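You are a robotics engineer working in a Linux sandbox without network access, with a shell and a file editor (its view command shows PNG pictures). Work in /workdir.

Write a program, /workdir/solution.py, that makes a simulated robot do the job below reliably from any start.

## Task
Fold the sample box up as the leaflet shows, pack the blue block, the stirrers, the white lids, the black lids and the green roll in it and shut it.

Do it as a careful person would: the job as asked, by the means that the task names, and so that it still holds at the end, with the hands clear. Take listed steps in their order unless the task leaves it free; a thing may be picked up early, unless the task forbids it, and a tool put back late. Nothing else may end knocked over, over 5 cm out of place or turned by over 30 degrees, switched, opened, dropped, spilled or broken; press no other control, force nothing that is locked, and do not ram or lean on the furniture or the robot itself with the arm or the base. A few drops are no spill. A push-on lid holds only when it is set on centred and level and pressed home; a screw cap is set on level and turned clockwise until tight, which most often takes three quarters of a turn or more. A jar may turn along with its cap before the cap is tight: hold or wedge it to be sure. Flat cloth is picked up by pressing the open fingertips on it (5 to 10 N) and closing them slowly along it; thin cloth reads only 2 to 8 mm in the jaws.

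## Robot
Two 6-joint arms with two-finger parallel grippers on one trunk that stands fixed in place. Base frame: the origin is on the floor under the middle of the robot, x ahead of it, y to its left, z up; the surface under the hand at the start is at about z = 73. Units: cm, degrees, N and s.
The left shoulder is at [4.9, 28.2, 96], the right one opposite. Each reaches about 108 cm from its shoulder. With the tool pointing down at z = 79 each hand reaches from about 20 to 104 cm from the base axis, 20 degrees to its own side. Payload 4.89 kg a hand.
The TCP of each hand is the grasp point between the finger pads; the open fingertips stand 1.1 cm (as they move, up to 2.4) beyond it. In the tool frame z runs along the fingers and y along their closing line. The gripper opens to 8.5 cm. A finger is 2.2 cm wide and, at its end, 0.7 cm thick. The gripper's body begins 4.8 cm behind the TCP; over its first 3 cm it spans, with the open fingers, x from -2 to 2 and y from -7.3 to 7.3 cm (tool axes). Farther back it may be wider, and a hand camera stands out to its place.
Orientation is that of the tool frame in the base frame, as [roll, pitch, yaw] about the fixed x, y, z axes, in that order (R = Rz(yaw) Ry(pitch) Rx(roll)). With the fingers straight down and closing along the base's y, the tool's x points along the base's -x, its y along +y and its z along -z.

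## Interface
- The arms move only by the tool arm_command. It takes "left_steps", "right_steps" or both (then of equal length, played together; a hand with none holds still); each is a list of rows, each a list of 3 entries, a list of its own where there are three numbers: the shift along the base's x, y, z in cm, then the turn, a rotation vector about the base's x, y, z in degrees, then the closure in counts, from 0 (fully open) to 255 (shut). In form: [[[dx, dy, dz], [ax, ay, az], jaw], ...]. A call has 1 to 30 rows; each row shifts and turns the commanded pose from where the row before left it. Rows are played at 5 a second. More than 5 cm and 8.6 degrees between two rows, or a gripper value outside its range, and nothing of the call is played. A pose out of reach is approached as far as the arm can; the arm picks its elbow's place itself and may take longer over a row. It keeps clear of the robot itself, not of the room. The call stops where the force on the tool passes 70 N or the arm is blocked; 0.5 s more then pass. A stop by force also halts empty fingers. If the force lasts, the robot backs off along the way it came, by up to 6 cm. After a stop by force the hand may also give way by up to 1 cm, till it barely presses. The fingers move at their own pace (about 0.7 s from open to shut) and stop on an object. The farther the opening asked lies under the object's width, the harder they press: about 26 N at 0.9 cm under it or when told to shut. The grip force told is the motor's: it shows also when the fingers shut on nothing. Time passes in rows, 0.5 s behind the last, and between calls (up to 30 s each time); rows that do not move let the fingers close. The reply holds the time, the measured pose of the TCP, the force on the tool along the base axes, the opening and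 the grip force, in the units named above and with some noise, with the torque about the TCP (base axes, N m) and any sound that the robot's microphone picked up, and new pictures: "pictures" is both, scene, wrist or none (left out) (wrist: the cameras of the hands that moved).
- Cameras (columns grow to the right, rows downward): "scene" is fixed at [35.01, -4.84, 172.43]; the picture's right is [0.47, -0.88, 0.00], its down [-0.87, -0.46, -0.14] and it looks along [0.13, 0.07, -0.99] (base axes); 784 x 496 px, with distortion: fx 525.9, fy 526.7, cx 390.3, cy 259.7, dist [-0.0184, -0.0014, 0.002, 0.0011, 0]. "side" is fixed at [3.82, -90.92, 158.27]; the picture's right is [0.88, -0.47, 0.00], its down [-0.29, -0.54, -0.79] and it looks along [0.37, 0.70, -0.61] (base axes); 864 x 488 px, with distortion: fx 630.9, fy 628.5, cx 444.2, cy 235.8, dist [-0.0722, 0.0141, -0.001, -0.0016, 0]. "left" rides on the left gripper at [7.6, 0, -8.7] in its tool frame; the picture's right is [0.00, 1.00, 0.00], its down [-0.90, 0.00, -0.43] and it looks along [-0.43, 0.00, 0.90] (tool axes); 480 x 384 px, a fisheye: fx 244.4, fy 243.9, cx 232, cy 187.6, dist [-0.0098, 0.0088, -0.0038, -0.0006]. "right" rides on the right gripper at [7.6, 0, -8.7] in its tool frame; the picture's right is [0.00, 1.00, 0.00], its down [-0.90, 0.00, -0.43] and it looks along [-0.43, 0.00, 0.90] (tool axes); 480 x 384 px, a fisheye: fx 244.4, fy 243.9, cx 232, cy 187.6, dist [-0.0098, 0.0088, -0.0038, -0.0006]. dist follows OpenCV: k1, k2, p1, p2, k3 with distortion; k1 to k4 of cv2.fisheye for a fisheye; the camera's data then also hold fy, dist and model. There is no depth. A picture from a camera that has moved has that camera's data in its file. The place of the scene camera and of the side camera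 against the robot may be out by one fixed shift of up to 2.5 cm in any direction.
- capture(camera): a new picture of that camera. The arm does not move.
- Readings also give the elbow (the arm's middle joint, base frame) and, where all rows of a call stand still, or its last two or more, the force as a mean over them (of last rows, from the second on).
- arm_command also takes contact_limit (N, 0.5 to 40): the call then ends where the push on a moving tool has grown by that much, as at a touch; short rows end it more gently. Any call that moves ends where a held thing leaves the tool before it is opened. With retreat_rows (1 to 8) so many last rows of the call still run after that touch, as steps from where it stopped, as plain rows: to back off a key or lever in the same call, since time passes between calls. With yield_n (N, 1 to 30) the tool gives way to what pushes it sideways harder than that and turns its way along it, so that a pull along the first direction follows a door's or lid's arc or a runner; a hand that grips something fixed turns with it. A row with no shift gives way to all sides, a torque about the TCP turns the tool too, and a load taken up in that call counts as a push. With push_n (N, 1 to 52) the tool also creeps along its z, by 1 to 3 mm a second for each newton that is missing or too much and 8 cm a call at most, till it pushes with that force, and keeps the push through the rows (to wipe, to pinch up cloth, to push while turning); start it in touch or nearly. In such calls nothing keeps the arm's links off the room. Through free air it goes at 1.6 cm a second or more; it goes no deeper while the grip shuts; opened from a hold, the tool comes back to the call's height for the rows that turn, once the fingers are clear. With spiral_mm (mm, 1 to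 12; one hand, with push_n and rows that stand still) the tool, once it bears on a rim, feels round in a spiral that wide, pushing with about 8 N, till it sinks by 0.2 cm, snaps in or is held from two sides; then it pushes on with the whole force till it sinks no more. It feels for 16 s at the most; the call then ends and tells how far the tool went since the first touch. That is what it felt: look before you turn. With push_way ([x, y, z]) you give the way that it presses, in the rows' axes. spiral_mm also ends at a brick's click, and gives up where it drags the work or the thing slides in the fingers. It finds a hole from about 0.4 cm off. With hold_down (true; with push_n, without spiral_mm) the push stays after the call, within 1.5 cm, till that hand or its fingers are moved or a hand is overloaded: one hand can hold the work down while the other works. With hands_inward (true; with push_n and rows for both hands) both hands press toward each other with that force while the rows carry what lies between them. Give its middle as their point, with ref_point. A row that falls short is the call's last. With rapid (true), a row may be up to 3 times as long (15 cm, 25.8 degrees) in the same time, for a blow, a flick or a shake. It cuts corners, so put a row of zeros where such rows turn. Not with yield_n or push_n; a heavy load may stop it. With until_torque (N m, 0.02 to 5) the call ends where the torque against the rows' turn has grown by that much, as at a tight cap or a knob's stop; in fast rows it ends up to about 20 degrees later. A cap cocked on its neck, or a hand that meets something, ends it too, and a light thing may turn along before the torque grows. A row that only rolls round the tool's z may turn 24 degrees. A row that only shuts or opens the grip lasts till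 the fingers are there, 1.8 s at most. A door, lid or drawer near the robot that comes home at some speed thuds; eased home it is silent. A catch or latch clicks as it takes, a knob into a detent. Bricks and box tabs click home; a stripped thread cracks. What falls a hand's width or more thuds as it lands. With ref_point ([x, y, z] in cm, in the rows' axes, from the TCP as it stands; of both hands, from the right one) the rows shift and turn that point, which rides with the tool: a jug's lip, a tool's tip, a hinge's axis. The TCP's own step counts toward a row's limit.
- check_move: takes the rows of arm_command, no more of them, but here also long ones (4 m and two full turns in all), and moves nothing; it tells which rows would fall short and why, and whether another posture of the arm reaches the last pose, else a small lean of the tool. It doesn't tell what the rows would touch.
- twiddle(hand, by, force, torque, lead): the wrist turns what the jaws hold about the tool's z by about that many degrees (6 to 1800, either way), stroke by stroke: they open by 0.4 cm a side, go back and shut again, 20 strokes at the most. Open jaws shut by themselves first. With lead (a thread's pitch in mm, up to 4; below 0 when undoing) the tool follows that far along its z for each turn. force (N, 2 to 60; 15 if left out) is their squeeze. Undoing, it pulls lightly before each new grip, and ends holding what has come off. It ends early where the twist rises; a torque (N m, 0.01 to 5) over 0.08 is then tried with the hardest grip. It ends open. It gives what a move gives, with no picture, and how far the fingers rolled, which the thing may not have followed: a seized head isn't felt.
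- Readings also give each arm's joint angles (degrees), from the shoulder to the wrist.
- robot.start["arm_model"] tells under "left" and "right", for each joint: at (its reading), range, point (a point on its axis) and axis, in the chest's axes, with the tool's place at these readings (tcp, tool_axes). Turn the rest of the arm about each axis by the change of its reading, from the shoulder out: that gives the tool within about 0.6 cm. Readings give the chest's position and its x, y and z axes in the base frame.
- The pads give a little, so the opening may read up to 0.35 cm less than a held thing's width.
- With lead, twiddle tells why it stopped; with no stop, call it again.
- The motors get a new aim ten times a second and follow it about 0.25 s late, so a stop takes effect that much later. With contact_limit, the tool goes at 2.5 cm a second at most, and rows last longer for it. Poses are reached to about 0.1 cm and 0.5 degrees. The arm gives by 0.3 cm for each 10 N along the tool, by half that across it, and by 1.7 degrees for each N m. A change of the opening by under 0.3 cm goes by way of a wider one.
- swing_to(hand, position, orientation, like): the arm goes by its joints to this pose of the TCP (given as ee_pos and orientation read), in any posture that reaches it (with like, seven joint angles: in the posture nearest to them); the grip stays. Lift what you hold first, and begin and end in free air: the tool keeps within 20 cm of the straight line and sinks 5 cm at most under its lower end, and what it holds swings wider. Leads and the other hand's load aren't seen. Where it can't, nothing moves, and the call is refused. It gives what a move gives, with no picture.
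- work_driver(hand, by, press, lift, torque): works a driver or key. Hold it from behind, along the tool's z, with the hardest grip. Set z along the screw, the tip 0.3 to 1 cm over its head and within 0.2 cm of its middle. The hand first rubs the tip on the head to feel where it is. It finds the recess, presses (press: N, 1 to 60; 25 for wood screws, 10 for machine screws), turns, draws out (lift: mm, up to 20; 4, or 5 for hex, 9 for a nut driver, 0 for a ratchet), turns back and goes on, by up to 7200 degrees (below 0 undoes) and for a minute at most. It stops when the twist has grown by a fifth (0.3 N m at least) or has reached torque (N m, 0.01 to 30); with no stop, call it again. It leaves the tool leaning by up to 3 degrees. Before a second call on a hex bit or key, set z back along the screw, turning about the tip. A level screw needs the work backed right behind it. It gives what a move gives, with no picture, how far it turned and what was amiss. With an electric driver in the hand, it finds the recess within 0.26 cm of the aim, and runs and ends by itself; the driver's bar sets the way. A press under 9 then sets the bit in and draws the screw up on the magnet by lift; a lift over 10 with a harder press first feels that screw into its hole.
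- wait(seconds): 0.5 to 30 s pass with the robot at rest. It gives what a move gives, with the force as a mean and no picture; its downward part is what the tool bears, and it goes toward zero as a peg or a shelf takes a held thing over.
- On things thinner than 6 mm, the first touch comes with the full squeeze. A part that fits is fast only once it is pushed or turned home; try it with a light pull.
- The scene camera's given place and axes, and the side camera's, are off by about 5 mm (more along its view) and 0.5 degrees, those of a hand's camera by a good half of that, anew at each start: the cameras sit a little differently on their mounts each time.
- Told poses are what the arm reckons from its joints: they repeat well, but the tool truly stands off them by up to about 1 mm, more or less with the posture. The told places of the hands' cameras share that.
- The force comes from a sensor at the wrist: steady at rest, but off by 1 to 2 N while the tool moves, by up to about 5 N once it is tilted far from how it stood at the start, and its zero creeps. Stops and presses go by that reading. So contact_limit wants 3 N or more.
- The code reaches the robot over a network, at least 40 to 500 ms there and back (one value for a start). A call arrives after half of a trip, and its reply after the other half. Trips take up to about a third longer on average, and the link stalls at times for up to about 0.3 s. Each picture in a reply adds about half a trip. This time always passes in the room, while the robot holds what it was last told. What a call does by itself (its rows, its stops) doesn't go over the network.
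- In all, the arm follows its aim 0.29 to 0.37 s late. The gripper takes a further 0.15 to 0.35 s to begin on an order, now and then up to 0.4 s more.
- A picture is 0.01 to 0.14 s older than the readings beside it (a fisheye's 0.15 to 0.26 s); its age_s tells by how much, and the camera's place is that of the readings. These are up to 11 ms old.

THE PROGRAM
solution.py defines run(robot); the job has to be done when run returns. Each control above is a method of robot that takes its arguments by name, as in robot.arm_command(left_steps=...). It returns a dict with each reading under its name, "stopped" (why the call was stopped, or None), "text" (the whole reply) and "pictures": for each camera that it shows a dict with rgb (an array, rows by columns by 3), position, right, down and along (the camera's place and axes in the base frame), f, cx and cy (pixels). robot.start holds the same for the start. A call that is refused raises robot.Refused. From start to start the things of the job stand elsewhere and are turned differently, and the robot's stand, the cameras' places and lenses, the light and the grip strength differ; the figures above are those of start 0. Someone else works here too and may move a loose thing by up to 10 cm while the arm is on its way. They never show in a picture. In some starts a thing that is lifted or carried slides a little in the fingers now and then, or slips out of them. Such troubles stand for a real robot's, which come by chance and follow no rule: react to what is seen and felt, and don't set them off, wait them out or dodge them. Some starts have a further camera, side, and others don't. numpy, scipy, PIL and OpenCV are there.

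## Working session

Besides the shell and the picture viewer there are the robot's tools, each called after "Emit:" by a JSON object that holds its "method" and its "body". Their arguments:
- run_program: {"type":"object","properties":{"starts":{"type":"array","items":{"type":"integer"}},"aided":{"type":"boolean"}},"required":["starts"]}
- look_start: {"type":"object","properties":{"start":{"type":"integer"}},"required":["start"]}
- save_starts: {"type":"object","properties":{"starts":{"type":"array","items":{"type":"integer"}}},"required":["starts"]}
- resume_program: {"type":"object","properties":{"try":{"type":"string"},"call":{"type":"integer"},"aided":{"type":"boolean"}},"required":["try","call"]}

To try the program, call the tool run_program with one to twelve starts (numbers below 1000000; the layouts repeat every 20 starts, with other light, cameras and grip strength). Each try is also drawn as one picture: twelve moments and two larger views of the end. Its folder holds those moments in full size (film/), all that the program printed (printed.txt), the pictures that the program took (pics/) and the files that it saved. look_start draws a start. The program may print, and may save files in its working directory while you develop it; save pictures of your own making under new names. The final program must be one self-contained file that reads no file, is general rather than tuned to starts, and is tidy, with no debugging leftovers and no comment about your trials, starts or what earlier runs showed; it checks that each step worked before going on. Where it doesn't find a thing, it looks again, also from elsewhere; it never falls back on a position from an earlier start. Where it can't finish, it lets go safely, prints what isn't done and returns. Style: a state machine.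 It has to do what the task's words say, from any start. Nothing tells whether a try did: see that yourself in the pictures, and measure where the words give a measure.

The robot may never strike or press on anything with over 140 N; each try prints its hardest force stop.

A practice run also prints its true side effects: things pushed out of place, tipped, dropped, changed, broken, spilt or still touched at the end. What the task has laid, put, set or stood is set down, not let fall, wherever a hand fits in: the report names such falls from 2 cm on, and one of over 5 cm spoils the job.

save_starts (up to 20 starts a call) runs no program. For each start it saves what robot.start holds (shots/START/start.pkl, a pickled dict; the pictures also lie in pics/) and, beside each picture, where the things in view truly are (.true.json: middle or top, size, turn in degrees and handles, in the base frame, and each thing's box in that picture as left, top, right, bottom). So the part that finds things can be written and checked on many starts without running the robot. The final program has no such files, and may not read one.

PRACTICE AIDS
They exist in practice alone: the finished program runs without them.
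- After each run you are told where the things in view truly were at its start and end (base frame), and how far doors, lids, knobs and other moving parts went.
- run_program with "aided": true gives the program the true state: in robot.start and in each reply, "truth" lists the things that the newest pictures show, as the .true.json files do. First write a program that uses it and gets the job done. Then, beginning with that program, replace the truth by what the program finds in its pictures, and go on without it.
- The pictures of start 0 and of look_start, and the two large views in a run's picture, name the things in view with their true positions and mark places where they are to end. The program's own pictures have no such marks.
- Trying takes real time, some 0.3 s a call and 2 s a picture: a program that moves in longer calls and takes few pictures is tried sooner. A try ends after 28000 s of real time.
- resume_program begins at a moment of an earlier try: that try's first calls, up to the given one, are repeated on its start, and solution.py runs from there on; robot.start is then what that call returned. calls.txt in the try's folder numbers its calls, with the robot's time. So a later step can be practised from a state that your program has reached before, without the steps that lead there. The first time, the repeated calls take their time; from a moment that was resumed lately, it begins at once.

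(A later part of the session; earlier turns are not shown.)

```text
truly, at the start (base frame, cm): sample box middle [55.7, 3.4, 73.1], turned -77.0 degrees; blue block middle [71.6, 27.1, 73.8], turned 0.0 degrees; sample box inside top [55.9, 3.4, 73.3], turned -77.0 degrees; stirrers middle [47.8, -21.6, 73.8], turned 160.0 degrees; white lids middle [38.4, 21.1, 73.8], turned 91.0 degrees; black lids middle [72.6, -16.2, 73.8], turned -63.0 degrees; green roll middle [59.5, 25.5, 73.8], turned 111.0 degrees; brass thumb nut middle [57.7, -40.7, 79.9], turned -90.0 degrees; rusty wheel middle [49.7, -29.5, 74.1], turned -90.0 degrees; sample box right side middle [58.3, -8.4, 73.1], turned to 0.0 degrees (shut 90.0, open 0.0); sample box left back ear middle [62.8, 17.3, 73.1], turned to 0.0 degrees (shut 90.0, open 0.0); sample box right front ear middle [48.3, -10.6, 73.1], turned to -0.0 degrees (shut 90.0, open 0.0); folded blue t-shirt middle [58.1, 50.8, 75.9], turned -89.0 degrees; sample box left side middle [53.1, 15.1, 73.1], turned to 0.0 degrees (shut 90.0, open 0.0); folded red t-shirt middle [58.8, 51.1, 73.9], turned -91.0 degrees; sample box left lid wing middle [72.7, 18.4, 73.1], turned to 0.0 degrees (shut 90.0, open 0.0)
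truly, at the end (base frame, cm): sample box middle [54.4, 3.1, 73.1], turned -80.0 degrees; blue block middle [52.4, 2.0, 74.1], turned 27.0 degrees; sample box inside top [54.6, 3.1, 73.3], turned -80.0 degrees; stirrers middle [51.9, 7.6, 74.1], turned -135.0 degrees; white lids middle [54.6, -2.7, 74.1], turned 47.0 degrees; green roll middle [59.2, 0.5, 74.1], turned 127.0 degrees; sample box left lid wing middle [53.3, 12.2, 75.9], turned to 90.1 degrees (shut 90.0, open 0.0); sample box left side middle [52.8, 12.6, 75.5], turned to 89.7 degrees (shut 90.0, open 0.0); sample box left front ear middle [46.0, 8.5, 75.5], turned to 89.6 degrees (shut 90.0, open 0.0); sample box lid middle [55.1, 3.2, 77.7], turned to 93.7 degrees (shut 90.0, open 0.0); sample box wall top middle [47.2, 1.8, 77.8], turned to 93.7 degrees (shut 90.0, open 0.0); sample box left back ear middle [60.5, 11.2, 75.5], turned to 89.5 degrees (shut 90.0, open 0.0); sample box right lid wing middle [56.4, -5.8, 75.9], turned to 92.3 degrees (shut 90.0, open 0.0); sample box right side middle [56.0, -6.4, 75.5], turned to 89.9 degrees (shut 90.0, open 0.0); rusty wheel middle [49.7, -29.5, 74.1], turned -90.0 degrees; sample box right front ear middle [48.3, -4.8, 75.5], turned to 89.6 degrees (shut 90.0, open 0.0)
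truly, parts that move: sample box right side turns from 90 (shut) to 0 (open) degrees: 0 at the start, 0 to 153 on the way, 89.9 at the end; sample box left back ear turns from 90 (shut) to 0 (open) degrees: 0 at the start, -53.5 to 169.4 on the way, 89.5 at the end; sample box right front ear turns from 90 (shut) to 0 (open) degrees: -0 at the start, -48.7 to 154.8 on the way, 89.6 at the end; sample box left side turns from 90 (shut) to 0 (open) degrees: 0 at the start, 0 to 154.4 on the way, 89.7 at the end; sample box left lid wing turns from 90 (shut) to 0 (open) degrees: 0 at the start, -0.8 to 172 on the way, 90.1 at the end; sample box left front ear turns from 90 (shut) to 0 (open) degrees: -0 at the start, -53.5 to 155.4 on the way, 89.6 at the end; sample box front wall turns from 90 (shut) to 0 (open) degrees: -0 at the start, -0 to 92.7 on the way, 89.4 at the end; sample box wall top turns from 90 (shut) to 0 (open) degrees: -0 at the start, -0 to 97.4 on the way, 93.7 at the end
CHECK_FOLD: the back wall rests at 0 degrees
CHECK_FOLD: the back wall rests at 1 degrees
CHECK_FOLD: the back wall rests at 6 degrees
The box is folded, packed and shut.

start 147: the program ran to its end; ended at 768 s after 331 calls; force stops 0; side effects: none; picture: runs/045_start147/film.png
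truly, at the start (base frame, cm): sample box middle [66.3, -0.8, 73.1], turned 89.0 degrees; blue block middle [68.5, 20.9, 73.8], turned -132.0 degrees; sample box inside top [66.1, -0.8, 73.3], turned 89.0 degrees; stirrers middle [51.4, -21.8, 73.8], turned -169.0 degrees; white lids middle [43.9, 20.6, 73.8], turned 157.0 degrees; black lids middle [63.4, -23.8, 73.8], turned 20.0 degrees; green roll middle [52.2, 19.7, 73.8], turned 37.0 degrees; sample box left back ear middle [56.2, -12.6, 73.1], turned to 0.0 degrees (shut 90.0, open 0.0); rusty wheel middle [49.7, -34.5, 74.1], turned -90.0 degrees; sample box left side middle [66.1, -12.8, 73.1], turned to 0.0 degrees (shut 90.0, open 0.0); sample box left lid wing middle [46.3, -11.5, 73.1], turned to 0.0 degrees (shut 90.0, open 0.0); brass thumb nut middle [57.7, -45.7, 79.9], turned -90.0 degrees; sample box back wall middle [56.3, -0.6, 73.1], turned to -0.0 degrees (shut 90.0, open 0.0); sample box left front ear middle [76.4, -12.9, 73.1], turned to -0.0 degrees (shut 90.0, open 0.0); sample box right side middle [66.4, 11.2, 73.1], turned to 0.0 degrees (shut 90.0, open 0.0); sample box lid middle [46.8, -0.5, 73.1], turned to 0.0 degrees (shut 90.0, open 0.0)
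truly, at the end (base frame, cm): sample box middle [68.0, 0.1, 73.1], turned 86.0 degrees; blue block middle [70.0, 0.5, 74.1], turned -167.0 degrees; sample box inside top [67.8, 0.1, 73.3], turned 86.0 degrees; stirrers middle [69.1, -5.0, 74.1], turned -149.0 degrees; white lids middle [69.3, 5.7, 74.1], turned 99.0 degrees; black lids middle [64.1, -2.3, 74.1], turned -7.0 degrees; green roll middle [64.0, 4.4, 74.1], turned 48.0 degrees; sample box right back ear middle [61.3, 7.6, 75.5], turned to 90.0 degrees (shut 90.0, open 0.0); sample box left back ear middle [60.2, -6.3, 75.5], turned to 89.6 degrees (shut 90.0, open 0.0); rusty wheel middle [49.7, -34.5, 74.1], turned -90.0 degrees; sample box left lid wing middle [66.9, -9.0, 76.1], turned to 90.5 degrees (shut 90.0, open 0.0); sample box left side middle [67.3, -9.6, 75.5], turned to 89.7 degrees (shut 90.0, open 0.0); sample box right lid wing middle [68.3, 9.3, 76.1], turned to 90.2 degrees (shut 90.0, open 0.0); sample box right side middle [68.8, 9.7, 75.5], turned to 90.7 degrees (shut 90.0, open 0.0); sample box back wall middle [60.3, 0.7, 75.5], turned to 87.3 degrees (shut 90.0, open 0.0); brass thumb nut middle [57.7, -45.7, 79.9], turned -90.0 degrees
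truly, parts that move: sample box left back ear turns from 90 (shut) to 0 (open) degrees: 0 at the start, -39.8 to 168.8 on the way, 89.6 at the end; sample box left side turns from 90 (shut) to 0 (open) degrees: 0 at the start, 0 to 150.6 on the way, 89.7 at the end; sample box left lid wing turns from 90 (shut) to 0 (open) degrees: 0 at the start, -1 to 169.1 on the way, 90.5 at the end; sample box back wall turns from 90 (shut) to 0 (open) degrees: -0 at the start, -0.1 to 87.3 on the way, 87.3 at the end; sample box left front ear turns from 90 (shut) to 0 (open) degrees: -0 at the start, -39.9 to 155.9 on the way, 89.6 at the end; sample box right side turns from 90 (shut) to 0 (open) degrees: 0 at the start, 0 to 151.4 on the way, 90.7 at the end; sample box lid turns from 90 (shut) to 0 (open) degrees: 0 at the start, -2.3 to 92.6 on the way, 92.6 at the end; sample box right lid wing turns from 90 (shut) to 0 (open) degrees: 0 at the start, 0 to 172 on the way, 90.2 at the end
CHECK_FOLD: the back wall rests at 1 degrees
CHECK_FOLD: the back wall rests at 5 degrees
The box is folded, packed and shut.

start 156: the program ran to its end; ended at 448 s after 234 calls; force stops 0; side effects: none; picture: runs/045_start156/film.png
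truly, at the start (base frame, cm): sample box middle [46.9, 10.2, 73.1], turned -62.0 degrees; blue block middle [77.6, 31.6, 73.8], turned 156.0 degrees; sample box inside top [47.1, 10.3, 73.3], turned -62.0 degrees; stirrers middle [41.7, -14.2, 73.8], turned -95.0 degrees; white lids middle [37.0, 29.1, 73.8], turned -94.0 degrees; black lids middle [61.3, -14.6, 73.8], turned 86.0 degrees; green roll middle [57.2, 33.2, 73.8], turned -42.0 degrees; sample box right back ear middle [61.3, 4.3, 73.1], turned to 0.0 degrees (shut 90.0, open 0.0); sample box right side middle [52.5, -0.4, 73.1], turned to 0.0 degrees (shut 90.0, open 0.0); folded blue t-shirt middle [53.1, 55.8, 75.9], turned -89.0 degrees; brass thumb nut middle [52.7, -35.7, 79.9], turned -90.0 degrees; sample box right lid wing middle [69.6, 9.8, 73.1], turned to 0.0 degrees (shut 90.0, open 0.0); folded red t-shirt middle [53.8, 56.1, 73.9], turned -91.0 degrees; sample box left lid wing middle [59.3, 29.2, 73.1], turned to 0.0 degrees (shut 90.0, open 0.0); sample box right front ear middle [43.5, -5.2, 73.1], turned to -0.0 degrees (shut 90.0, open 0.0); rusty wheel middle [44.7, -24.5, 74.1], turned -90.0 degrees
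truly, at the end (base frame, cm): sample box middle [47.8, 10.1, 73.1], turned -66.0 degrees; blue block middle [79.6, 32.6, 73.8], turned 156.0 degrees; sample box inside top [47.9, 10.1, 73.3], turned -66.0 degrees; stirrers middle [41.7, -14.2, 73.8], turned -95.0 degrees; white lids middle [37.0, 29.1, 73.8], turned -94.0 degrees; black lids middle [61.3, -14.6, 73.8], turned 86.0 degrees; green roll middle [52.2, 33.3, 73.8], turned -42.0 degrees; sample box left back ear middle [51.6, 19.4, 75.5], turned to 91.6 degrees (shut 90.0, open 0.0); brass thumb nut middle [52.7, -35.7, 79.9], turned -90.0 degrees; sample box left side middle [43.9, 18.9, 75.5], turned to 89.3 degrees (shut 90.0, open 0.0); sample box wall top middle [41.1, 7.1, 77.8], turned to 91.0 degrees (shut 90.0, open 0.0); rusty wheel middle [44.7, -24.5, 74.1], turned -90.0 degrees; sample box left front ear middle [38.3, 13.3, 75.5], turned to 89.6 degrees (shut 90.0, open 0.0); sample box inner wall middle [41.4, 7.3, 75.5], turned to 88.1 degrees (shut 90.0, open 0.0); sample box right back ear middle [57.3, 6.5, 75.5], turned to 90.4 degrees (shut 90.0, open 0.0); sample box front wall middle [40.7, 7.0, 75.5], turned to 89.4 degrees (shut 90.0, open 0.0)
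truly, parts that move: sample box right back ear turns from 90 (shut) to 0 (open) degrees: 0 at the start, -45 to 168.3 on the way, 90.4 at the end; sample box right side turns from 90 (shut) to 0 (open) degrees: 0 at the start, 0 to 152 on the way, 89.3 at the end; sample box right lid wing turns from 90 (shut) to 0 (open) degrees: 0 at the start, 0 to 0 on the way, 0 at the end; sample box left lid wing turns from 90 (shut) to 0 (open) degrees: 0 at the start, 0 to 0 on the way, 0 at the end; sample box right front ear turns from 90 (shut) to 0 (open) degrees: -0 at the start, -45 to 155.6 on the way, 89.6 at the end; sample box left back ear turns from 90 (shut) to 0 (open) degrees: 0 at the start, -62.9 to 169.4 on the way, 91.6 at the end; sample box back wall turns from 90 (shut) to 0 (open) degrees: -0 at the start, -0 to 0.4 on the way, 0.2 at the end; sample box left side turns from 90 (shut) to 0 (open) degrees: 0 at the start, 0 to 157.1 on the way, 89.3 at the end
CHECK_FOLD: the back wall rests at 0 degrees
CHECK_FOLD: the back wall rests at 0 degrees
CHECK_FOLD: the back wall rests at 0 degrees
CHECK_FOLD: the back wall rests at 0 degrees
CHECK_FOLD: the back wall rests at 0 degrees
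Not done: lift the back wall
Not done: raise the back wall
Not done: fold the right wing up
Not done: fold the left wing up
Not done: fold the lid's flap up
Not done: pack the blue block
Not done: pack the stirrers
Not done: pack the white lids
Not done: pack the black lids
Not done: pack the green roll
Not done: lift the lid
Not done: shut the lid

start 158: the program ran to its end; ended at 687 s after 318 calls; force stops 0; side effects: none; picture: runs/045_start158/film.png
truly, at the start (base frame, cm): sample box middle [46.4, -3.5, 73.1], turned -87.0 degrees; blue block middle [56.1, 13.4, 73.8], turned 178.0 degrees; sample box inside top [46.6, -3.5, 73.3], turned -87.0 degrees; stirrers middle [59.2, -23.9, 73.8], turned -46.0 degrees; white lids middle [26.8, 11.5, 73.8], turned -41.0 degrees; black lids middle [36.9, -32.6, 73.8], turned 174.0 degrees; green roll middle [44.3, 14.4, 73.8], turned 41.0 degrees; sample box left back ear middle [55.8, 9.0, 73.1], turned to 0.0 degrees (shut 90.0, open 0.0); sample box left lid wing middle [65.7, 8.4, 73.1], turned to 0.0 degrees (shut 90.0, open 0.0); sample box left side middle [45.9, 8.5, 73.1], turned to 0.0 degrees (shut 90.0, open 0.0); sample box back wall middle [56.5, -3.0, 73.1], turned to -0.0 degrees (shut 90.0, open 0.0); sample box lid middle [65.9, -2.6, 73.1], turned to 0.0 degrees (shut 90.0, open 0.0); sample box right back ear middle [57.0, -15.0, 73.1], turned to 0.0 degrees (shut 90.0, open 0.0); folded blue t-shirt middle [48.0, 35.8, 75.9], turned -89.0 degrees; sample box lid flap middle [75.0, -2.1, 73.1], turned to 0.0 degrees (shut 90.0, open 0.0); sample box right lid wing middle [66.8, -13.5, 73.1], turned to 0.0 degrees (shut 90.0, open 0.0)
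truly, at the end (base frame, cm): sample box middle [43.4, -4.0, 73.1], turned -86.0 degrees; blue block middle [41.3, -5.0, 74.1], turned -159.0 degrees; sample box inside top [43.6, -4.0, 73.3], turned -86.0 degrees; stirrers middle [41.5, 0.6, 74.1], turned 39.0 degrees; white lids middle [43.1, -9.9, 74.1], turned -79.0 degrees; black lids middle [46.8, -0.4, 74.1], turned 162.0 degrees; green roll middle [47.9, -7.1, 74.1], turned 97.0 degrees; sample box right lid wing middle [44.5, -13.1, 75.9], turned to 91.8 degrees (shut 90.0, open 0.0); sample box right side middle [44.1, -13.6, 75.5], turned to 90.2 degrees (shut 90.0, open 0.0); sample box right back ear middle [51.2, -10.5, 75.5], turned to 89.5 degrees (shut 90.0, open 0.0); sample box lid middle [44.1, -4.0, 77.7], turned to 93.5 degrees (shut 90.0, open 0.0); sample box left lid wing middle [43.2, 5.2, 75.9], turned to 89.0 degrees (shut 90.0, open 0.0); sample box left side middle [42.7, 5.6, 75.5], turned to 90.7 degrees (shut 90.0, open 0.0); sample box back wall middle [51.1, -3.5, 75.5], turned to 87.4 degrees (shut 90.0, open 0.0); sample box right front ear middle [36.5, -11.2, 75.5], turned to 89.6 degrees (shut 90.0, open 0.0); sample box left back ear middle [50.2, 3.4, 75.5], turned to 89.6 degrees (shut 90.0, open 0.0)
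truly, parts that move: sample box left back ear turns from 90 (shut) to 0 (open) degrees: 0 at the start, -57 to 167.3 on the way, 89.6 at the end; sample box left lid wing turns from 90 (shut) to 0 (open) degrees: 0 at the start, 0 to 172 on the way, 89 at the end; sample box left side turns from 90 (shut) to 0 (open) degrees: 0 at the start, 0 to 155.5 on the way, 90.7 at the end; sample box back wall turns from 90 (shut) to 0 (open) degrees: -0 at the start, -0.1 to 87.4 on the way, 87.4 at the end; sample box lid turns from 90 (shut) to 0 (open) degrees: 0 at the start, -2.5 to 93.5 on the way, 93.5 at the end; sample box right back ear turns from 90 (shut) to 0 (open) degrees: 0 at the start, -58.1 to 168.8 on the way, 89.5 at the end; sample box lid flap turns from 90 (shut) to 0 (open) degrees: 0 at the start, 0 to 137.7 on the way, 86.1 at the end; sample box right lid wing turns from 90 (shut) to 0 (open) degrees: 0 at the start, 0 to 171.5 on the way, 91.8 at the end
CHECK_FOLD: the back wall rests at 1 degrees
The box is folded, packed and shut.

start 154: the program ran to its end; ended at 790 s after 367 calls; force stops 0; side effects: none; picture: runs/045_start154/film.png
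truly, at the start (base frame, cm): sample box middle [44.7, 2.4, 73.1], turned -88.0 degrees; blue block middle [55.0, 22.2, 73.8], turned -165.0 degrees; sample box inside top [44.8, 2.4, 73.3], turned -88.0 degrees; stirrers middle [44.3, -24.6, 73.8], turned -86.0 degrees; white lids middle [41.7, 22.7, 73.8], turned 107.0 degrees; black lids middle [51.0, -18.0, 73.8], turned 159.0 degrees; green roll middle [28.8, 20.7, 73.8], turned 69.0 degrees; sample box right back ear middle [55.0, -9.3, 73.1], turned to 0.0 degrees (shut 90.0, open 0.0); sample box right lid wing middle [64.8, -8.0, 73.1], turned to 0.0 degrees (shut 90.0, open 0.0); sample box right side middle [45.0, -9.6, 73.1], turned to 0.0 degrees (shut 90.0, open 0.0); brass thumb nut middle [47.7, -45.7, 79.9], turned -90.0 degrees; rusty wheel middle [39.7, -34.5, 74.1], turned -90.0 degrees; folded blue t-shirt middle [48.1, 45.8, 75.9], turned -89.0 degrees; folded red t-shirt middle [48.8, 46.1, 73.9], turned -91.0 degrees; sample box back wall middle [54.7, 2.7, 73.1], turned to -0.0 degrees (shut 90.0, open 0.0); sample box lid middle [64.2, 2.9, 73.1], turned to 0.0 degrees (shut 90.0, open 0.0)
truly, at the end (base frame, cm): sample box middle [44.4, 1.9, 73.1], turned -91.0 degrees; blue block middle [42.3, 1.1, 74.1], turned -164.0 degrees; sample box inside top [44.6, 1.9, 73.3], turned -91.0 degrees; stirrers middle [43.1, 6.9, 74.1], turned -146.0 degrees; white lids middle [43.5, -4.0, 74.1], turned 53.0 degrees; black lids middle [48.3, 5.3, 74.1], turned 144.0 degrees; green roll middle [48.5, -1.6, 74.1], turned 90.0 degrees; sample box left lid wing middle [45.0, 11.1, 75.9], turned to 90.1 degrees (shut 90.0, open 0.0); sample box left side middle [44.5, 11.5, 75.5], turned to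 89.7 degrees (shut 90.0, open 0.0); sample box left back ear middle [51.8, 8.8, 75.5], turned to 89.4 degrees (shut 90.0, open 0.0); sample box right lid wing middle [44.8, -7.3, 75.9], turned to 92.3 degrees (shut 90.0, open 0.0); sample box right side middle [44.3, -7.8, 75.5], turned to 90.1 degrees (shut 90.0, open 0.0); sample box lid middle [45.1, 1.9, 77.7], turned to 93.9 degrees (shut 90.0, open 0.0); sample box right back ear middle [51.7, -5.2, 75.5], turned to 89.4 degrees (shut 90.0, open 0.0); sample box left front ear middle [37.1, 8.7, 75.5], turned to 89.6 degrees (shut 90.0, open 0.0); sample box back wall middle [52.2, 1.8, 75.5], turned to 87.4 degrees (shut 90.0, open 0.0)
truly, parts that move: sample box right back ear turns from 90 (shut) to 0 (open) degrees: 0 at the start, -57.7 to 168.8 on the way, 89.4 at the end; sample box right lid wing turns from 90 (shut) to 0 (open) degrees: 0 at the start, 0 to 172 on the way, 92.3 at the end; sample box right side turns from 90 (shut) to 0 (open) degrees: 0 at the start, 0 to 155.6 on the way, 90.1 at the end; sample box back wall turns from 90 (shut) to 0 (open) degrees: -0 at the start, -0 to 87.4 on the way, 87.4 at the end; sample box lid turns from 90 (shut) to 0 (open) degrees: 0 at the start, -2.2 to 93.9 on the way, 93.9 at the end; sample box left back ear turns from 90 (shut) to 0 (open) degrees: 0 at the start, -54 to 167.1 on the way, 89.4 at the end; sample box left side turns from 90 (shut) to 0 (open) degrees: 0 at the start, 0 to 154.5 on the way, 89.7 at the end; sample box left lid wing turns from 90 (shut) to 0 (open) degrees: 0 at the start, -0.3 to 169 on the way, 90.1 at the end
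CHECK_FOLD: the back wall rests at 0 degrees
CHECK_FOLD: the back wall rests at 2 degrees
CHECK_FOLD: the back wall rests at 4 degrees
The box is folded, packed and shut.

start 141: the program ran to its end; ended at 706 s after 349 calls; force stops 0; side effects: none; picture: runs/045_start141/film.png
truly, at the start (base frame, cm): sample box middle [39.4, 0.8, 73.1], turned -87.0 degrees; blue block middle [57.9, 25.8, 73.8], turned 37.0 degrees; sample box inside top [39.6, 0.8, 73.3], turned -87.0 degrees; stirrers middle [24.6, -20.5, 73.8], turned -88.0 degrees; white lids middle [36.1, 24.6, 73.8], turned -102.0 degrees; black lids middle [51.7, -21.9, 73.8], turned 9.0 degrees; green roll middle [44.0, 21.0, 73.8], turned -144.0 degrees; sample box left lid wing middle [58.6, 12.9, 73.1], turned to 0.0 degrees (shut 90.0, open 0.0); sample box left back ear middle [48.7, 13.4, 73.1], turned to 0.0 degrees (shut 90.0, open 0.0); sample box right back ear middle [50.0, -10.6, 73.1], turned to 0.0 degrees (shut 90.0, open 0.0); sample box right lid wing middle [59.8, -9.0, 73.1], turned to 0.0 degrees (shut 90.0, open 0.0); sample box right side middle [40.1, -11.2, 73.1], turned to 0.0 degrees (shut 90.0, open 0.0); brass thumb nut middle [42.7, -40.7, 79.9], turned -90.0 degrees; sample box left side middle [38.7, 12.8, 73.1], turned to 0.0 degrees (shut 90.0, open 0.0); sample box back wall middle [49.4, 1.4, 73.1], turned to -0.0 degrees (shut 90.0, open 0.0); sample box lid middle [58.9, 1.9, 73.1], turned to 0.0 degrees (shut 90.0, open 0.0)
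truly, at the end (base frame, cm): sample box middle [38.6, 1.6, 73.1], turned -90.0 degrees; blue block middle [36.6, 1.0, 74.1], turned 17.0 degrees; sample box inside top [38.8, 1.6, 73.3], turned -90.0 degrees; stirrers middle [36.9, 6.4, 74.1], turned -145.0 degrees; white lids middle [37.8, -4.1, 74.1], turned -156.0 degrees; black lids middle [42.5, 5.3, 74.1], turned -16.0 degrees; green roll middle [42.9, -1.6, 74.1], turned -122.0 degrees; sample box left back ear middle [45.9, 8.6, 75.5], turned to 89.7 degrees (shut 90.0, open 0.0); sample box left lid wing middle [39.0, 10.8, 75.9], turned to 90.0 degrees (shut 90.0, open 0.0); sample box left side middle [38.6, 11.2, 75.5], turned to 89.5 degrees (shut 90.0, open 0.0); sample box right back ear middle [45.9, -5.5, 75.5], turned to 89.6 degrees (shut 90.0, open 0.0); sample box right lid wing middle [39.0, -7.6, 75.9], turned to 92.0 degrees (shut 90.0, open 0.0); brass thumb nut middle [42.7, -40.7, 79.9], turned -90.0 degrees; sample box right side middle [38.6, -8.1, 75.5], turned to 89.6 degrees (shut 90.0, open 0.0); sample box lid middle [39.3, 1.6, 77.7], turned to 93.5 degrees (shut 90.0, open 0.0); sample box back wall middle [46.4, 1.6, 75.5], turned to 87.4 degrees (shut 90.0, open 0.0)
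truly, parts that move: sample box left lid wing turns from 90 (shut) to 0 (open) degrees: 0 at the start, -1.6 to 170.2 on the way, 90 at the end; sample box left back ear turns from 90 (shut) to 0 (open) degrees: 0 at the start, -50.7 to 169.4 on the way, 89.7 at the end; sample box right back ear turns from 90 (shut) to 0 (open) degrees: 0 at the start, -57.5 to 167.8 on the way, 89.6 at the end; sample box right lid wing turns from 90 (shut) to 0 (open) degrees: 0 at the start, 0 to 171.9 on the way, 92 at the end; sample box right side turns from 90 (shut) to 0 (open) degrees: 0 at the start, 0 to 155.5 on the way, 89.6 at the end; sample box left side turns from 90 (shut) to 0 (open) degrees: 0 at the start, 0 to 153.6 on the way, 89.5 at the end; sample box back wall turns from 90 (shut) to 0 (open) degrees: -0 at the start, -0.1 to 87.4 on the way, 87.4 at the end; sample box lid turns from 90 (shut) to 0 (open) degrees: 0 at the start, -2.5 to 93.5 on the way, 93.5 at the end
CHECK_FOLD: the back wall rests at 2 degrees
CHECK_FOLD: the back wall rests at 5 degrees
The box is folded, packed and shut.
```

```bash
cd /workdir; ls; ls dev; for f in dev/p[0-9]_*.py; do diff -u /tmp/dev_backup_043/$(basename $f) $f; done
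```

```text
B
L
R
S
__pycache__
dev
pics
runs
shots
solution.py
start0
avg.pkl
base.py
base2.py
col.py
dbg.py
e1.py
e10.py
e11.py
e12.py
e13.py
e14.py
e15.py
e16.py
e2.py
e3.py
e4.py
e5.py
e6.py
e7.py
e8.py
e9.py
ends.py
lib.py
lib2.py
old
old_fold.py
opt.py
opt2.py
opt3.py
p1_geom.py
p2_arms.py
p3_model.py
p4_view.py
p5_find.py
p6_rig.py
p7_fold.py
p8_pack.py
p9_job.py
show.py
smoke.py
t1.py
t10.py
t11.py
t12.py
t13.py
t14.py
t15.py
t16.py
t17.py
t2.py
t3.py
t4.py
t5.py
t6.py
t7.py
t8.py
t9.py
util.py
--- /tmp/dev_backup_043/p6_rig.py	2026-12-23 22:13:38.082464714 +0000
+++ dev/p6_rig.py	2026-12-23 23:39:13.616625271 +0000
@@ -91,6 +91,11 @@
         """Whether one of the views shows nothing but table or card at each of the points."""
         return np.max([view.vote("ground", points) for view in views], 0) > 0.2
 
+    def blocked(self, points):
+        """Whether the views that show each of the points all show something else than table or card there."""
+        votes = np.array([view.vote("ground", points) for view in self.wide_views + self.views])
+        return (votes.max(0) <= 0.2) & (votes.min(0) < -0.2)
+
     def obstacles(self, item):
         """Points on the box's raised panels and on the other items."""
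         points = [placed(panel.rim[panel.rim[:, 2] > 0.8], self.pose) for panel in folded(self.angles).values()]
--- /tmp/dev_backup_043/p7_fold.py	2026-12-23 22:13:38.082505104 +0000
+++ dev/p7_fold.py	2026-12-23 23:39:13.617153362 +0000
@@ -75,14 +75,17 @@
 
 
 def lift_wall(rig, end):
-    """Lifts the front or the back wall by friction on its side edge, so that it stays off the table."""
+    """Lifts the front or the back wall by friction on its side edge, so that it stays off the table.
+
+    Only one finger may bear on the edge: at the back wall the hand is skewed for that, and leans away from the rising lid.
+    """
     side = -end * rig.front_side
-    holder_u, width, newtons, angle, dodge = (-1.0, 1.5, 26, 72, 0.0) if end < 0 else (2.4, 0.6, 23, 54, 0.6)
+    holder_u, width, newtons, angle, skew, dodge = (-1.0, 1.5, 26, 72, 0, 0) if end < 0 else (2.4, 0, 23, 54, 10, 0.6)
     out = np.array([0, side, 0.0])
 
     def edge(reach, z, step=1.0, rest=0, a=0):
-        axes = facing(90 * side, dodge * max(a - 30, 0), 180)
-        pad = -PAD_HALF * out + (width + PAD_THICK) / 2 * axes[:, 1] * np.sign(axes[0, 1])
+        axes = facing((90 - skew) * side, dodge * max(a - 30, 0), 180)
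+        pad = (width + PAD_THICK) / 2 * axes[:, 1] * np.sign(axes[0, 1]) - PAD_HALF * axes[:, 0]
         return Way([end * (END_U + 4.3 * cos(a)), side * reach, z + 4.3 * sin(a)], axes, width, step, pad, rest)
 
     rig.hold_floor(-side, holder_u, 1.8, Way([end * 12, 12 * side, HIGH], facing(90 * side), OPEN), newtons=50)
@@ -219,7 +222,7 @@
     elif end:
         for gap in np.arange(3.8, 0.7, -0.2):
             line = scene.box.to_base([[edge + end * gap, v, 0] for v in np.linspace(-7, 7, 15)])
-            if scene.bare(line, scene.views).mean() < 0.8:
+            if scene.blocked(line).mean() > 0.2:
                 lacking = 5.0 - gap
     return np.array([-end * lacking, 0.0])
 
--- /tmp/dev_backup_043/p9_job.py	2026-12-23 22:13:38.082571874 +0000
+++ dev/p9_job.py	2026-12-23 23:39:13.617280332 +0000
@@ -1,6 +1,6 @@
 
 
-ATTEMPTS = 4
+ATTEMPTS = 5
 SURVEY_PLACES = ((50, 19), (40, 12), (58, 24))
 LOCKED = {"left side": 90, "right side": 90, "left front ear": 90, "right front ear": 90, "wall top": 90, "inner wall": 90}
 
```

```bash
cd /workdir; cp /tmp/good_043.py solution.py; cat dev/p7_fold.py; wc -l dev/p[0-9]_*.py
```

```text
def bite(rig, side, corner, out, length, newtons):
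    """Sets the fingertips on the table beside an edge and pushes on it; returns the reach at which they push so hard."""
    rig.go(side, corner(length + 0.7, 2.5, 4.0))
    rig.go(side, corner(length + 0.7, 0.6, 1.0), corner(length + 0.7, -0.12, 0.5, 1), contact_limit=15)
    if rig.tip(side)[2] > 0.5:
        raise Failed("something lies beside the edge")
    reach, z = length - newtons / 30, GIVE * rig.felt(side)[2] - 0.14
    for _ in range(5):
        rig.go(side, corner(reach, z, 0.5, 1))
        missing = newtons - rig.felt(side) @ out
        reach -= missing / 30
        if missing < 4 or missing < 0.3 * newtons and reach < length - newtons / 20:
            return reach
    raise Failed("the fingers found no edge to lift")


def bend_flap(rig, side, name, hinge, heading, length, angle, axes, width):
    """Lifts a flat flap by friction on its edge, gets under it and bends it far enough over for its spring-back."""
    out = np.array([cos(heading), sin(heading), 0])

    def corner(reach, z, step=1.0, rest=0):
        return Way(np.array([*hinge, z]) + reach * out, axes, width, step, -PAD_HALF * out, rest)

    if rig.scene.angles.get(name, 0) < 8:
        tight = bite(rig, side, corner, out, length, 16)
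        lift = [corner((tight + a / 400) * cos(a), (tight + a / 400) * sin(a)) for a in range(8, 65, 8)]
    else:
        lift = [corner(length + 0.6, 6.0, 4.0)]
    radius = length - 1.2
    under = [corner(length + 0.6, 0.9 * length + 0.4, 2.0), corner(length + 0.6, 0.5, 2.0)]
    up = [corner(length * cos(a) + 0.1, max(0.5, length * sin(a) - 1.2)) for a in (25, 37, 49, 61, 75)]
    over = [corner(radius * cos(a) + MID * sin(a), radius * sin(a) + MID - MID * cos(a)) for a in np.linspace(90, angle, 7)]
    over[-1].rest = 5
    back = [corner(-0.7 * radius, 0.7 * radius + 0.3, 1.5), corner(0, radius + 0.3, 1.5), corner(length * 0.6, 8, 3.0)]
    rig.go(side, *lift, *under, *up, *over, *back)


def fold_side(rig, side):
    axes = facing(90 * side)
    rig.hold_floor(-side, 0.0, 2.5, Way([0, 16.2 * side, HIGH], axes, OPEN))
    bend_flap(rig, side, side_name(side) + " side", (0, side * SIDE_V), 90 * side, WALL, 168, axes, OPEN)


def fold_wing(rig, side):
    axes = facing(90 * side)
    rig.hold_lid(-side, Way([20.8, 15 * side, HIGH], axes, OPEN))
    rig.go(side, Way([20.8, 15 * side, 9], axes, 0))
    bend_flap(rig, side, side_name(side) + " wing", (20.8, side * LID_V), 90 * side, WING, 176, axes, 0)


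def fold_lid_flap(rig):
    side, axes = -rig.front_side, facing(rig.toward_robot)
    rig.hold_lid(-side, Way([29, 4.5 * side, HIGH + 2], axes, OPEN))
    rig.go(side, Way([32.3, 4.5 * side, 9], axes, 0))
    bend_flap(rig, side, "flap", (FLAP_U + 0.05, 4.5 * side), 0, FLAP + 0.05, 145, axes, 0)


def fold_ear(rig, side, end):
    """Sweeps an ear round with the inner finger, then pinches it to its side wall."""
    axes, width, z = facing(rig.toward_robot), 5.0, 2.5

    def inner(along, inward, z, step=1.4):
        point = [end * (EAR_U + along), side * (SIDE_V - inward), z]
        return Way(point, axes, width, step, [0, -side * (width + PAD_THICK) / 2, 0])

    rig.hold_floor(-side, -0.5 * end + 0.5, 2.2, inner(1.8, -4.2, HIGH, 4.0))
    sweep = [inner(3.9 * cos(a), 3.9 * sin(a), z) for a in range(-60, 121, 20)]
    gap = 2.2 if end < 0 else 1.25
    pinch = [end * (EAR_U - 3.0), side * (SIDE_V + CARD - gap / 2), z]
    rig.go(side, inner(1.8, -4.2, 6, 4.0), inner(1.8, -4.2, z, 2.0), *sweep, Way(pinch, axes, width, 1.0),
           Way(pinch, axes, gap, rest=5))
    rig.go(side, Way(pinch, axes, width, rest=4), *sweep[:-4:-1], inner(0.7, 3.9, 8, 2.5))


def lift_wall(rig, end):
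    """Lifts the front or the back wall by friction on its side edge, so that it stays off the table.

    Only one finger may bear on the edge: at the back wall the hand is skewed for that, and leans away from the rising lid.
    """
    side = -end * rig.front_side
    holder_u, width, newtons, angle, skew, dodge = (-1.0, 1.5, 26, 72, 0, 0) if end < 0 else (2.4, 0, 23, 54, 10, 0.6)
    out = np.array([0, side, 0.0])

    def edge(reach, z, step=1.0, rest=0, a=0):
        axes = facing((90 - skew) * side, dodge * max(a - 30, 0), 180)
        pad = (width + PAD_THICK) / 2 * axes[:, 1] * np.sign(axes[0, 1]) - PAD_HALF * axes[:, 0]
        return Way([end * (END_U + 4.3 * cos(a)), side * reach, z + 4.3 * sin(a)], axes, width, step, pad, rest)

    rig.hold_floor(-side, holder_u, 1.8, Way([end * 12, 12 * side, HIGH], facing(90 * side), OPEN), newtons=50)
    rig.go(side, edge(SIDE_V + 0.7, 9, 4.0))
    tight = bite(rig, side, edge, out, SIDE_V, newtons)
    arc = [edge(tight, 0, 0.7, 3 * (a == angle), a) for a in range(9, angle + 1, 9)]
    rig.go(side, *arc, edge(SIDE_V + 1.0, 0, 1.0, a=angle), edge(SIDE_V + 6.0, 0.5, 3.0, a=angle))


def roll_front(rig):
    """Pushes the front wall up, rolls its inner wall over the ears and presses the tabs home."""
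    side, camera = rig.front_side, np.sign(rig.toward_robot - 90)

    def behind(inward, z, width=OPEN, turned=0, step=1.2, v=2.0):
        reach = PAD_HALF * sin(turned) + (width / 2 + PAD_THICK) * cos(turned)
        return Way([inward - END_U - reach, v * side, z], facing((90 + camera * turned) * side), width, step)

    def astride(inward, z, width, step=0.8, rest=0, v=1.5):
        return Way([inward - END_U, v * side, z], facing(90 * side), width, step, rest=rest)

    if rig.scene.angles.get("wall top"):
        push = [behind(-6.5, HIGH, step=4.0), behind(-6.5, 4.4, step=3.0)]
        push += [behind(5.3 * sin(a), 5.3 * cos(a) + MID) for a in range(-36, 37, 12)]
    else:
        push = [behind(-10.6, HIGH, 0, 80, 4.0), behind(-10.4, 1.4, 0, 80, 2.5)]
        push += [behind(-10.2 * cos(a) - 0.1, 10.2 * sin(a) - 2.2 + a / 100, 0, min(80, 140 - 1.8 * a), 1.5)
                 for a in range(22, 78, 11)]
        push += [behind(-2.0, 8.8, step=1.5)]
        push += [behind(0.1 + 4.3 * sin(a), 4.9 + 4.0 * cos(a) + a / 200) for a in range(0, 91, 15)]
    rig.hold_floor(-side, 3.5, 1.5, push[0], 40, facing(0, 18))
    rig.go(side, *push[1:], behind(4.3, 3.6, step=0.7), behind(4.3, 3.3, 6.3, step=0.8, v=4.0),
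           behind(4.3, 2.7, 4.0, step=0.8, v=6.2))

    # Sliding along the wall keeps the fingertip from sticking on its way down; only a low pinch has the leverage
    # to draw the tabs over the floor.
    rig.go(side, *[astride(width / 2 - 0.2, z, width, 0.5, v=v)
                   for width, z, v in ((3.5, 1.7, 4.4), (3.0, 1.05, 2.8), (2.6, 0.6, 1.5))])
    for z in (1.1, 1.5, 1.9, 2.3):
        rig.go(side, astride(0.3, z, 0, 0.3, rest=3))
        if rig.arms.opening(rig.hand(side)) < 1.2:
            break
    else:
        raise Failed("the inner wall doesn't come up to the front wall")
    rig.arms.heard = ""
    rig.go(side, astride(0.35, z - 0.5, 0, 0.3, rest=1), astride(0.35, z - 0.3, 3.7, rest=3), astride(0.35, 7, 3.7, 2.5),
           astride(0.7, 7, 0, rest=3))
    for z in (4.5, 4.3, 4.1):
        rig.go(side, astride(0.7, 5.6, 0), astride(0.7, z, 0, 0.3, rest=2))
        if "click" in rig.arms.heard:
            break


def pusher(side, u, v, z, lean=0.0, step=1.6, rest=0):
    """The shut fingers behind the lid, by the edge that faces the box's front, with the wrist leant back."""
    return Way([u, v * side, z], rot_y(lean) @ facing(90 * side, 15), 0, step, [-PAD_THICK, 0, 0], rest)


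def raise_back(rig):
    """Pushes the back wall, with the lid on it, up against the ears and lets it come back."""
    side, reach = -rig.front_side, FLAP_U + FLAP + 0.2 - END_U

    def behind(a):
        return pusher(side, END_U + reach * cos(a) + MID, 5, max(2.0, reach * sin(a) - 2.2), step=1.8)

    rig.hold_floor(-side, 0.0, 4.0, Way([24, 7 * side, HIGH + 2], facing(90 * side, 15), OPEN), axes=facing(-90 * side, 15))
    rig.go(side, pusher(side, 31.3, 5, HIGH, step=4.0), pusher(side, 31.3, 5, 2.3, step=3.0), *map(behind, range(12, 93, 8)),
           *map(behind, range(80, 31, -12)), pusher(side, 29, 5, 20, step=3.0))


def prop_lid(rig):
    """Takes a wing as a handle and swings the lid up, so that it stays off the table."""
    side, start = -rig.front_side, rig.scene.angles["back wall"]

    def handle(a, width, clear=0.0, step=1.6, rest=0):
        axes = rot_y(-a) @ facing(rig.toward_robot, 12, 0)
        point = [END_U, side * (LID_V - 0.1), MID] + rot_y(-a) @ [12.6, 0, 1.2]
        return Way(point - clear * axes[:, 2], axes, width, step, rest=rest)

    rig.hold_side(-side, handle(start, OPEN, HIGH - 2, 4.0))
    rig.go(side, handle(start, 4.0, 4.5, 4.0))
    rig.go(side, handle(start, 4.0), contact_limit=10)
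    rig.go(side, handle(start, 0, rest=5), *[handle(a, 0) for a in np.linspace(start, 58, 8)[1:]],
           *[handle(a, 0) for a in (50, 42, 34, 28)], handle(28, 3.0, rest=4), handle(28, 3.0, 6, 2.5))
    rig.withdraw()


def shut_lid(rig):
    """One hand pins the front wall and guides the flap in behind it; the other swings the lid over."""
    side, angles = -rig.front_side, rig.scene.angles
    wall, bent = angles["back wall"], angles.get("lid", 0)

    def post(z, step=4.0, u=-6.5):
        return Way([u, -6 * side, z], rot_x(15 * side) @ facing(180, 12), 0, step, [PAD_HALF, 0, 0])

    def behind(a, clear=0.0):
        steep = ramp(a, 40, 75)
        return END_U + 19.3 * cos(a) + clear, 3 - 6 * steep, max(1.2, 17.4 * sin(a) - 0.7), 30 * steep

    def on_lid(a):
        reach = 1.5 + 10.5 * ramp(a, 80, 12) ** 1.3
        return (END_U - reach * cos(a) + MID * sin(a), 6 * ramp(a, 56, 12) - 3, WALL + MID + reach * sin(a) + MID * cos(a),
                30 * ramp(a, 40, 80))

    def push(places, step=1.6, **options):
        rig.go(side, *[pusher(side, *place, step) for place in places], **options)

    # The back wall has to be pushed upright before the lid comes down, or the wings land on the back ears.
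    swing, start = [], wall + 0.75 * bent
    lower = [on_lid(a) for a in range(80, 7, -8) if a == 8 or a < 200 - wall - bent]
    if wall + bent < 100:
        swing = [behind(start, 4.5), *map(behind, np.linspace(start, 76, 9))]
        lower[:0] = [(u, -3, z, 30) for u, z in ((13.6, 9), (13.4, 1.1), (12.0, 1.1), (11.0, 1.9), (9.8, 3.0), (7.9, 3.7))]
    u, v, _, lean = (swing + lower)[0]
    rig.move({-side: [post(HIGH), post(7.5)], side: [rig.rise(side, 22), pusher(side, u, v, 22, lean, 4.0)]})
    rig.go(-side, post(5.5), contact_limit=15)
    rig.press(-side, 25)
    if abs(rig.tip(-side)[2] - 4.9) > 0.7:
        raise Failed("the guiding hand missed the front wall")
    if swing:
        push(swing)
    push(lower, contact_limit=25)
    if np.linalg.norm(rig.tip(side)[::2] - lower[-1][::2]) > 1.8:
        raise Failed("the lid met something")
    rig.go(-side, post(6.0, 1.0, -7.2), post(9, 2.0, -12))
    rig.go(side, pusher(side, *on_lid(0), 0.5), pusher(side, *on_lid(-2), 0.3, rest=4), contact_limit=25)
    push([on_lid(6)], 0.5)


def shift_for_end(rig, end):
    """How the box has to slide (u, v) before the fingers can work at one of its ends."""
    scene, edge, lacking = rig.scene, FRONT_U if end < 0 else FLAP_U + FLAP, 0.0
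    if end * cos(scene.pose[2]) < 0:
        lacking = max(0.0, 21.0 - scene.box.to_base([edge, 0, 0])[0])
    elif end:
        for gap in np.arange(3.8, 0.7, -0.2):
            line = scene.box.to_base([[edge + end * gap, v, 0] for v in np.linspace(-7, 7, 15)])
            if scene.blocked(line).mean() > 0.2:
                lacking = 5.0 - gap
    return np.array([-end * lacking, 0.0])


def slide_box(rig, shift):
    """Slides the box by one of its side walls."""
    side, scene = -rig.front_side, rig.scene
    pinch = rig.hold_side(side, Way([5, -12 * side, HIGH], facing(-90 * side), OPEN))
    scene.pose = np.array([*scene.box.to_base([*shift, 0])[:2], scene.pose[2]])
    rig.go(side, pinch)
    rig.withdraw()
  129 dev/p1_geom.py
  149 dev/p2_arms.py
  113 dev/p3_model.py
  101 dev/p4_view.py
  191 dev/p5_find.py
  240 dev/p6_rig.py
  236 dev/p7_fold.py
  203 dev/p8_pack.py
  240 dev/p9_job.py
 1602 total
```

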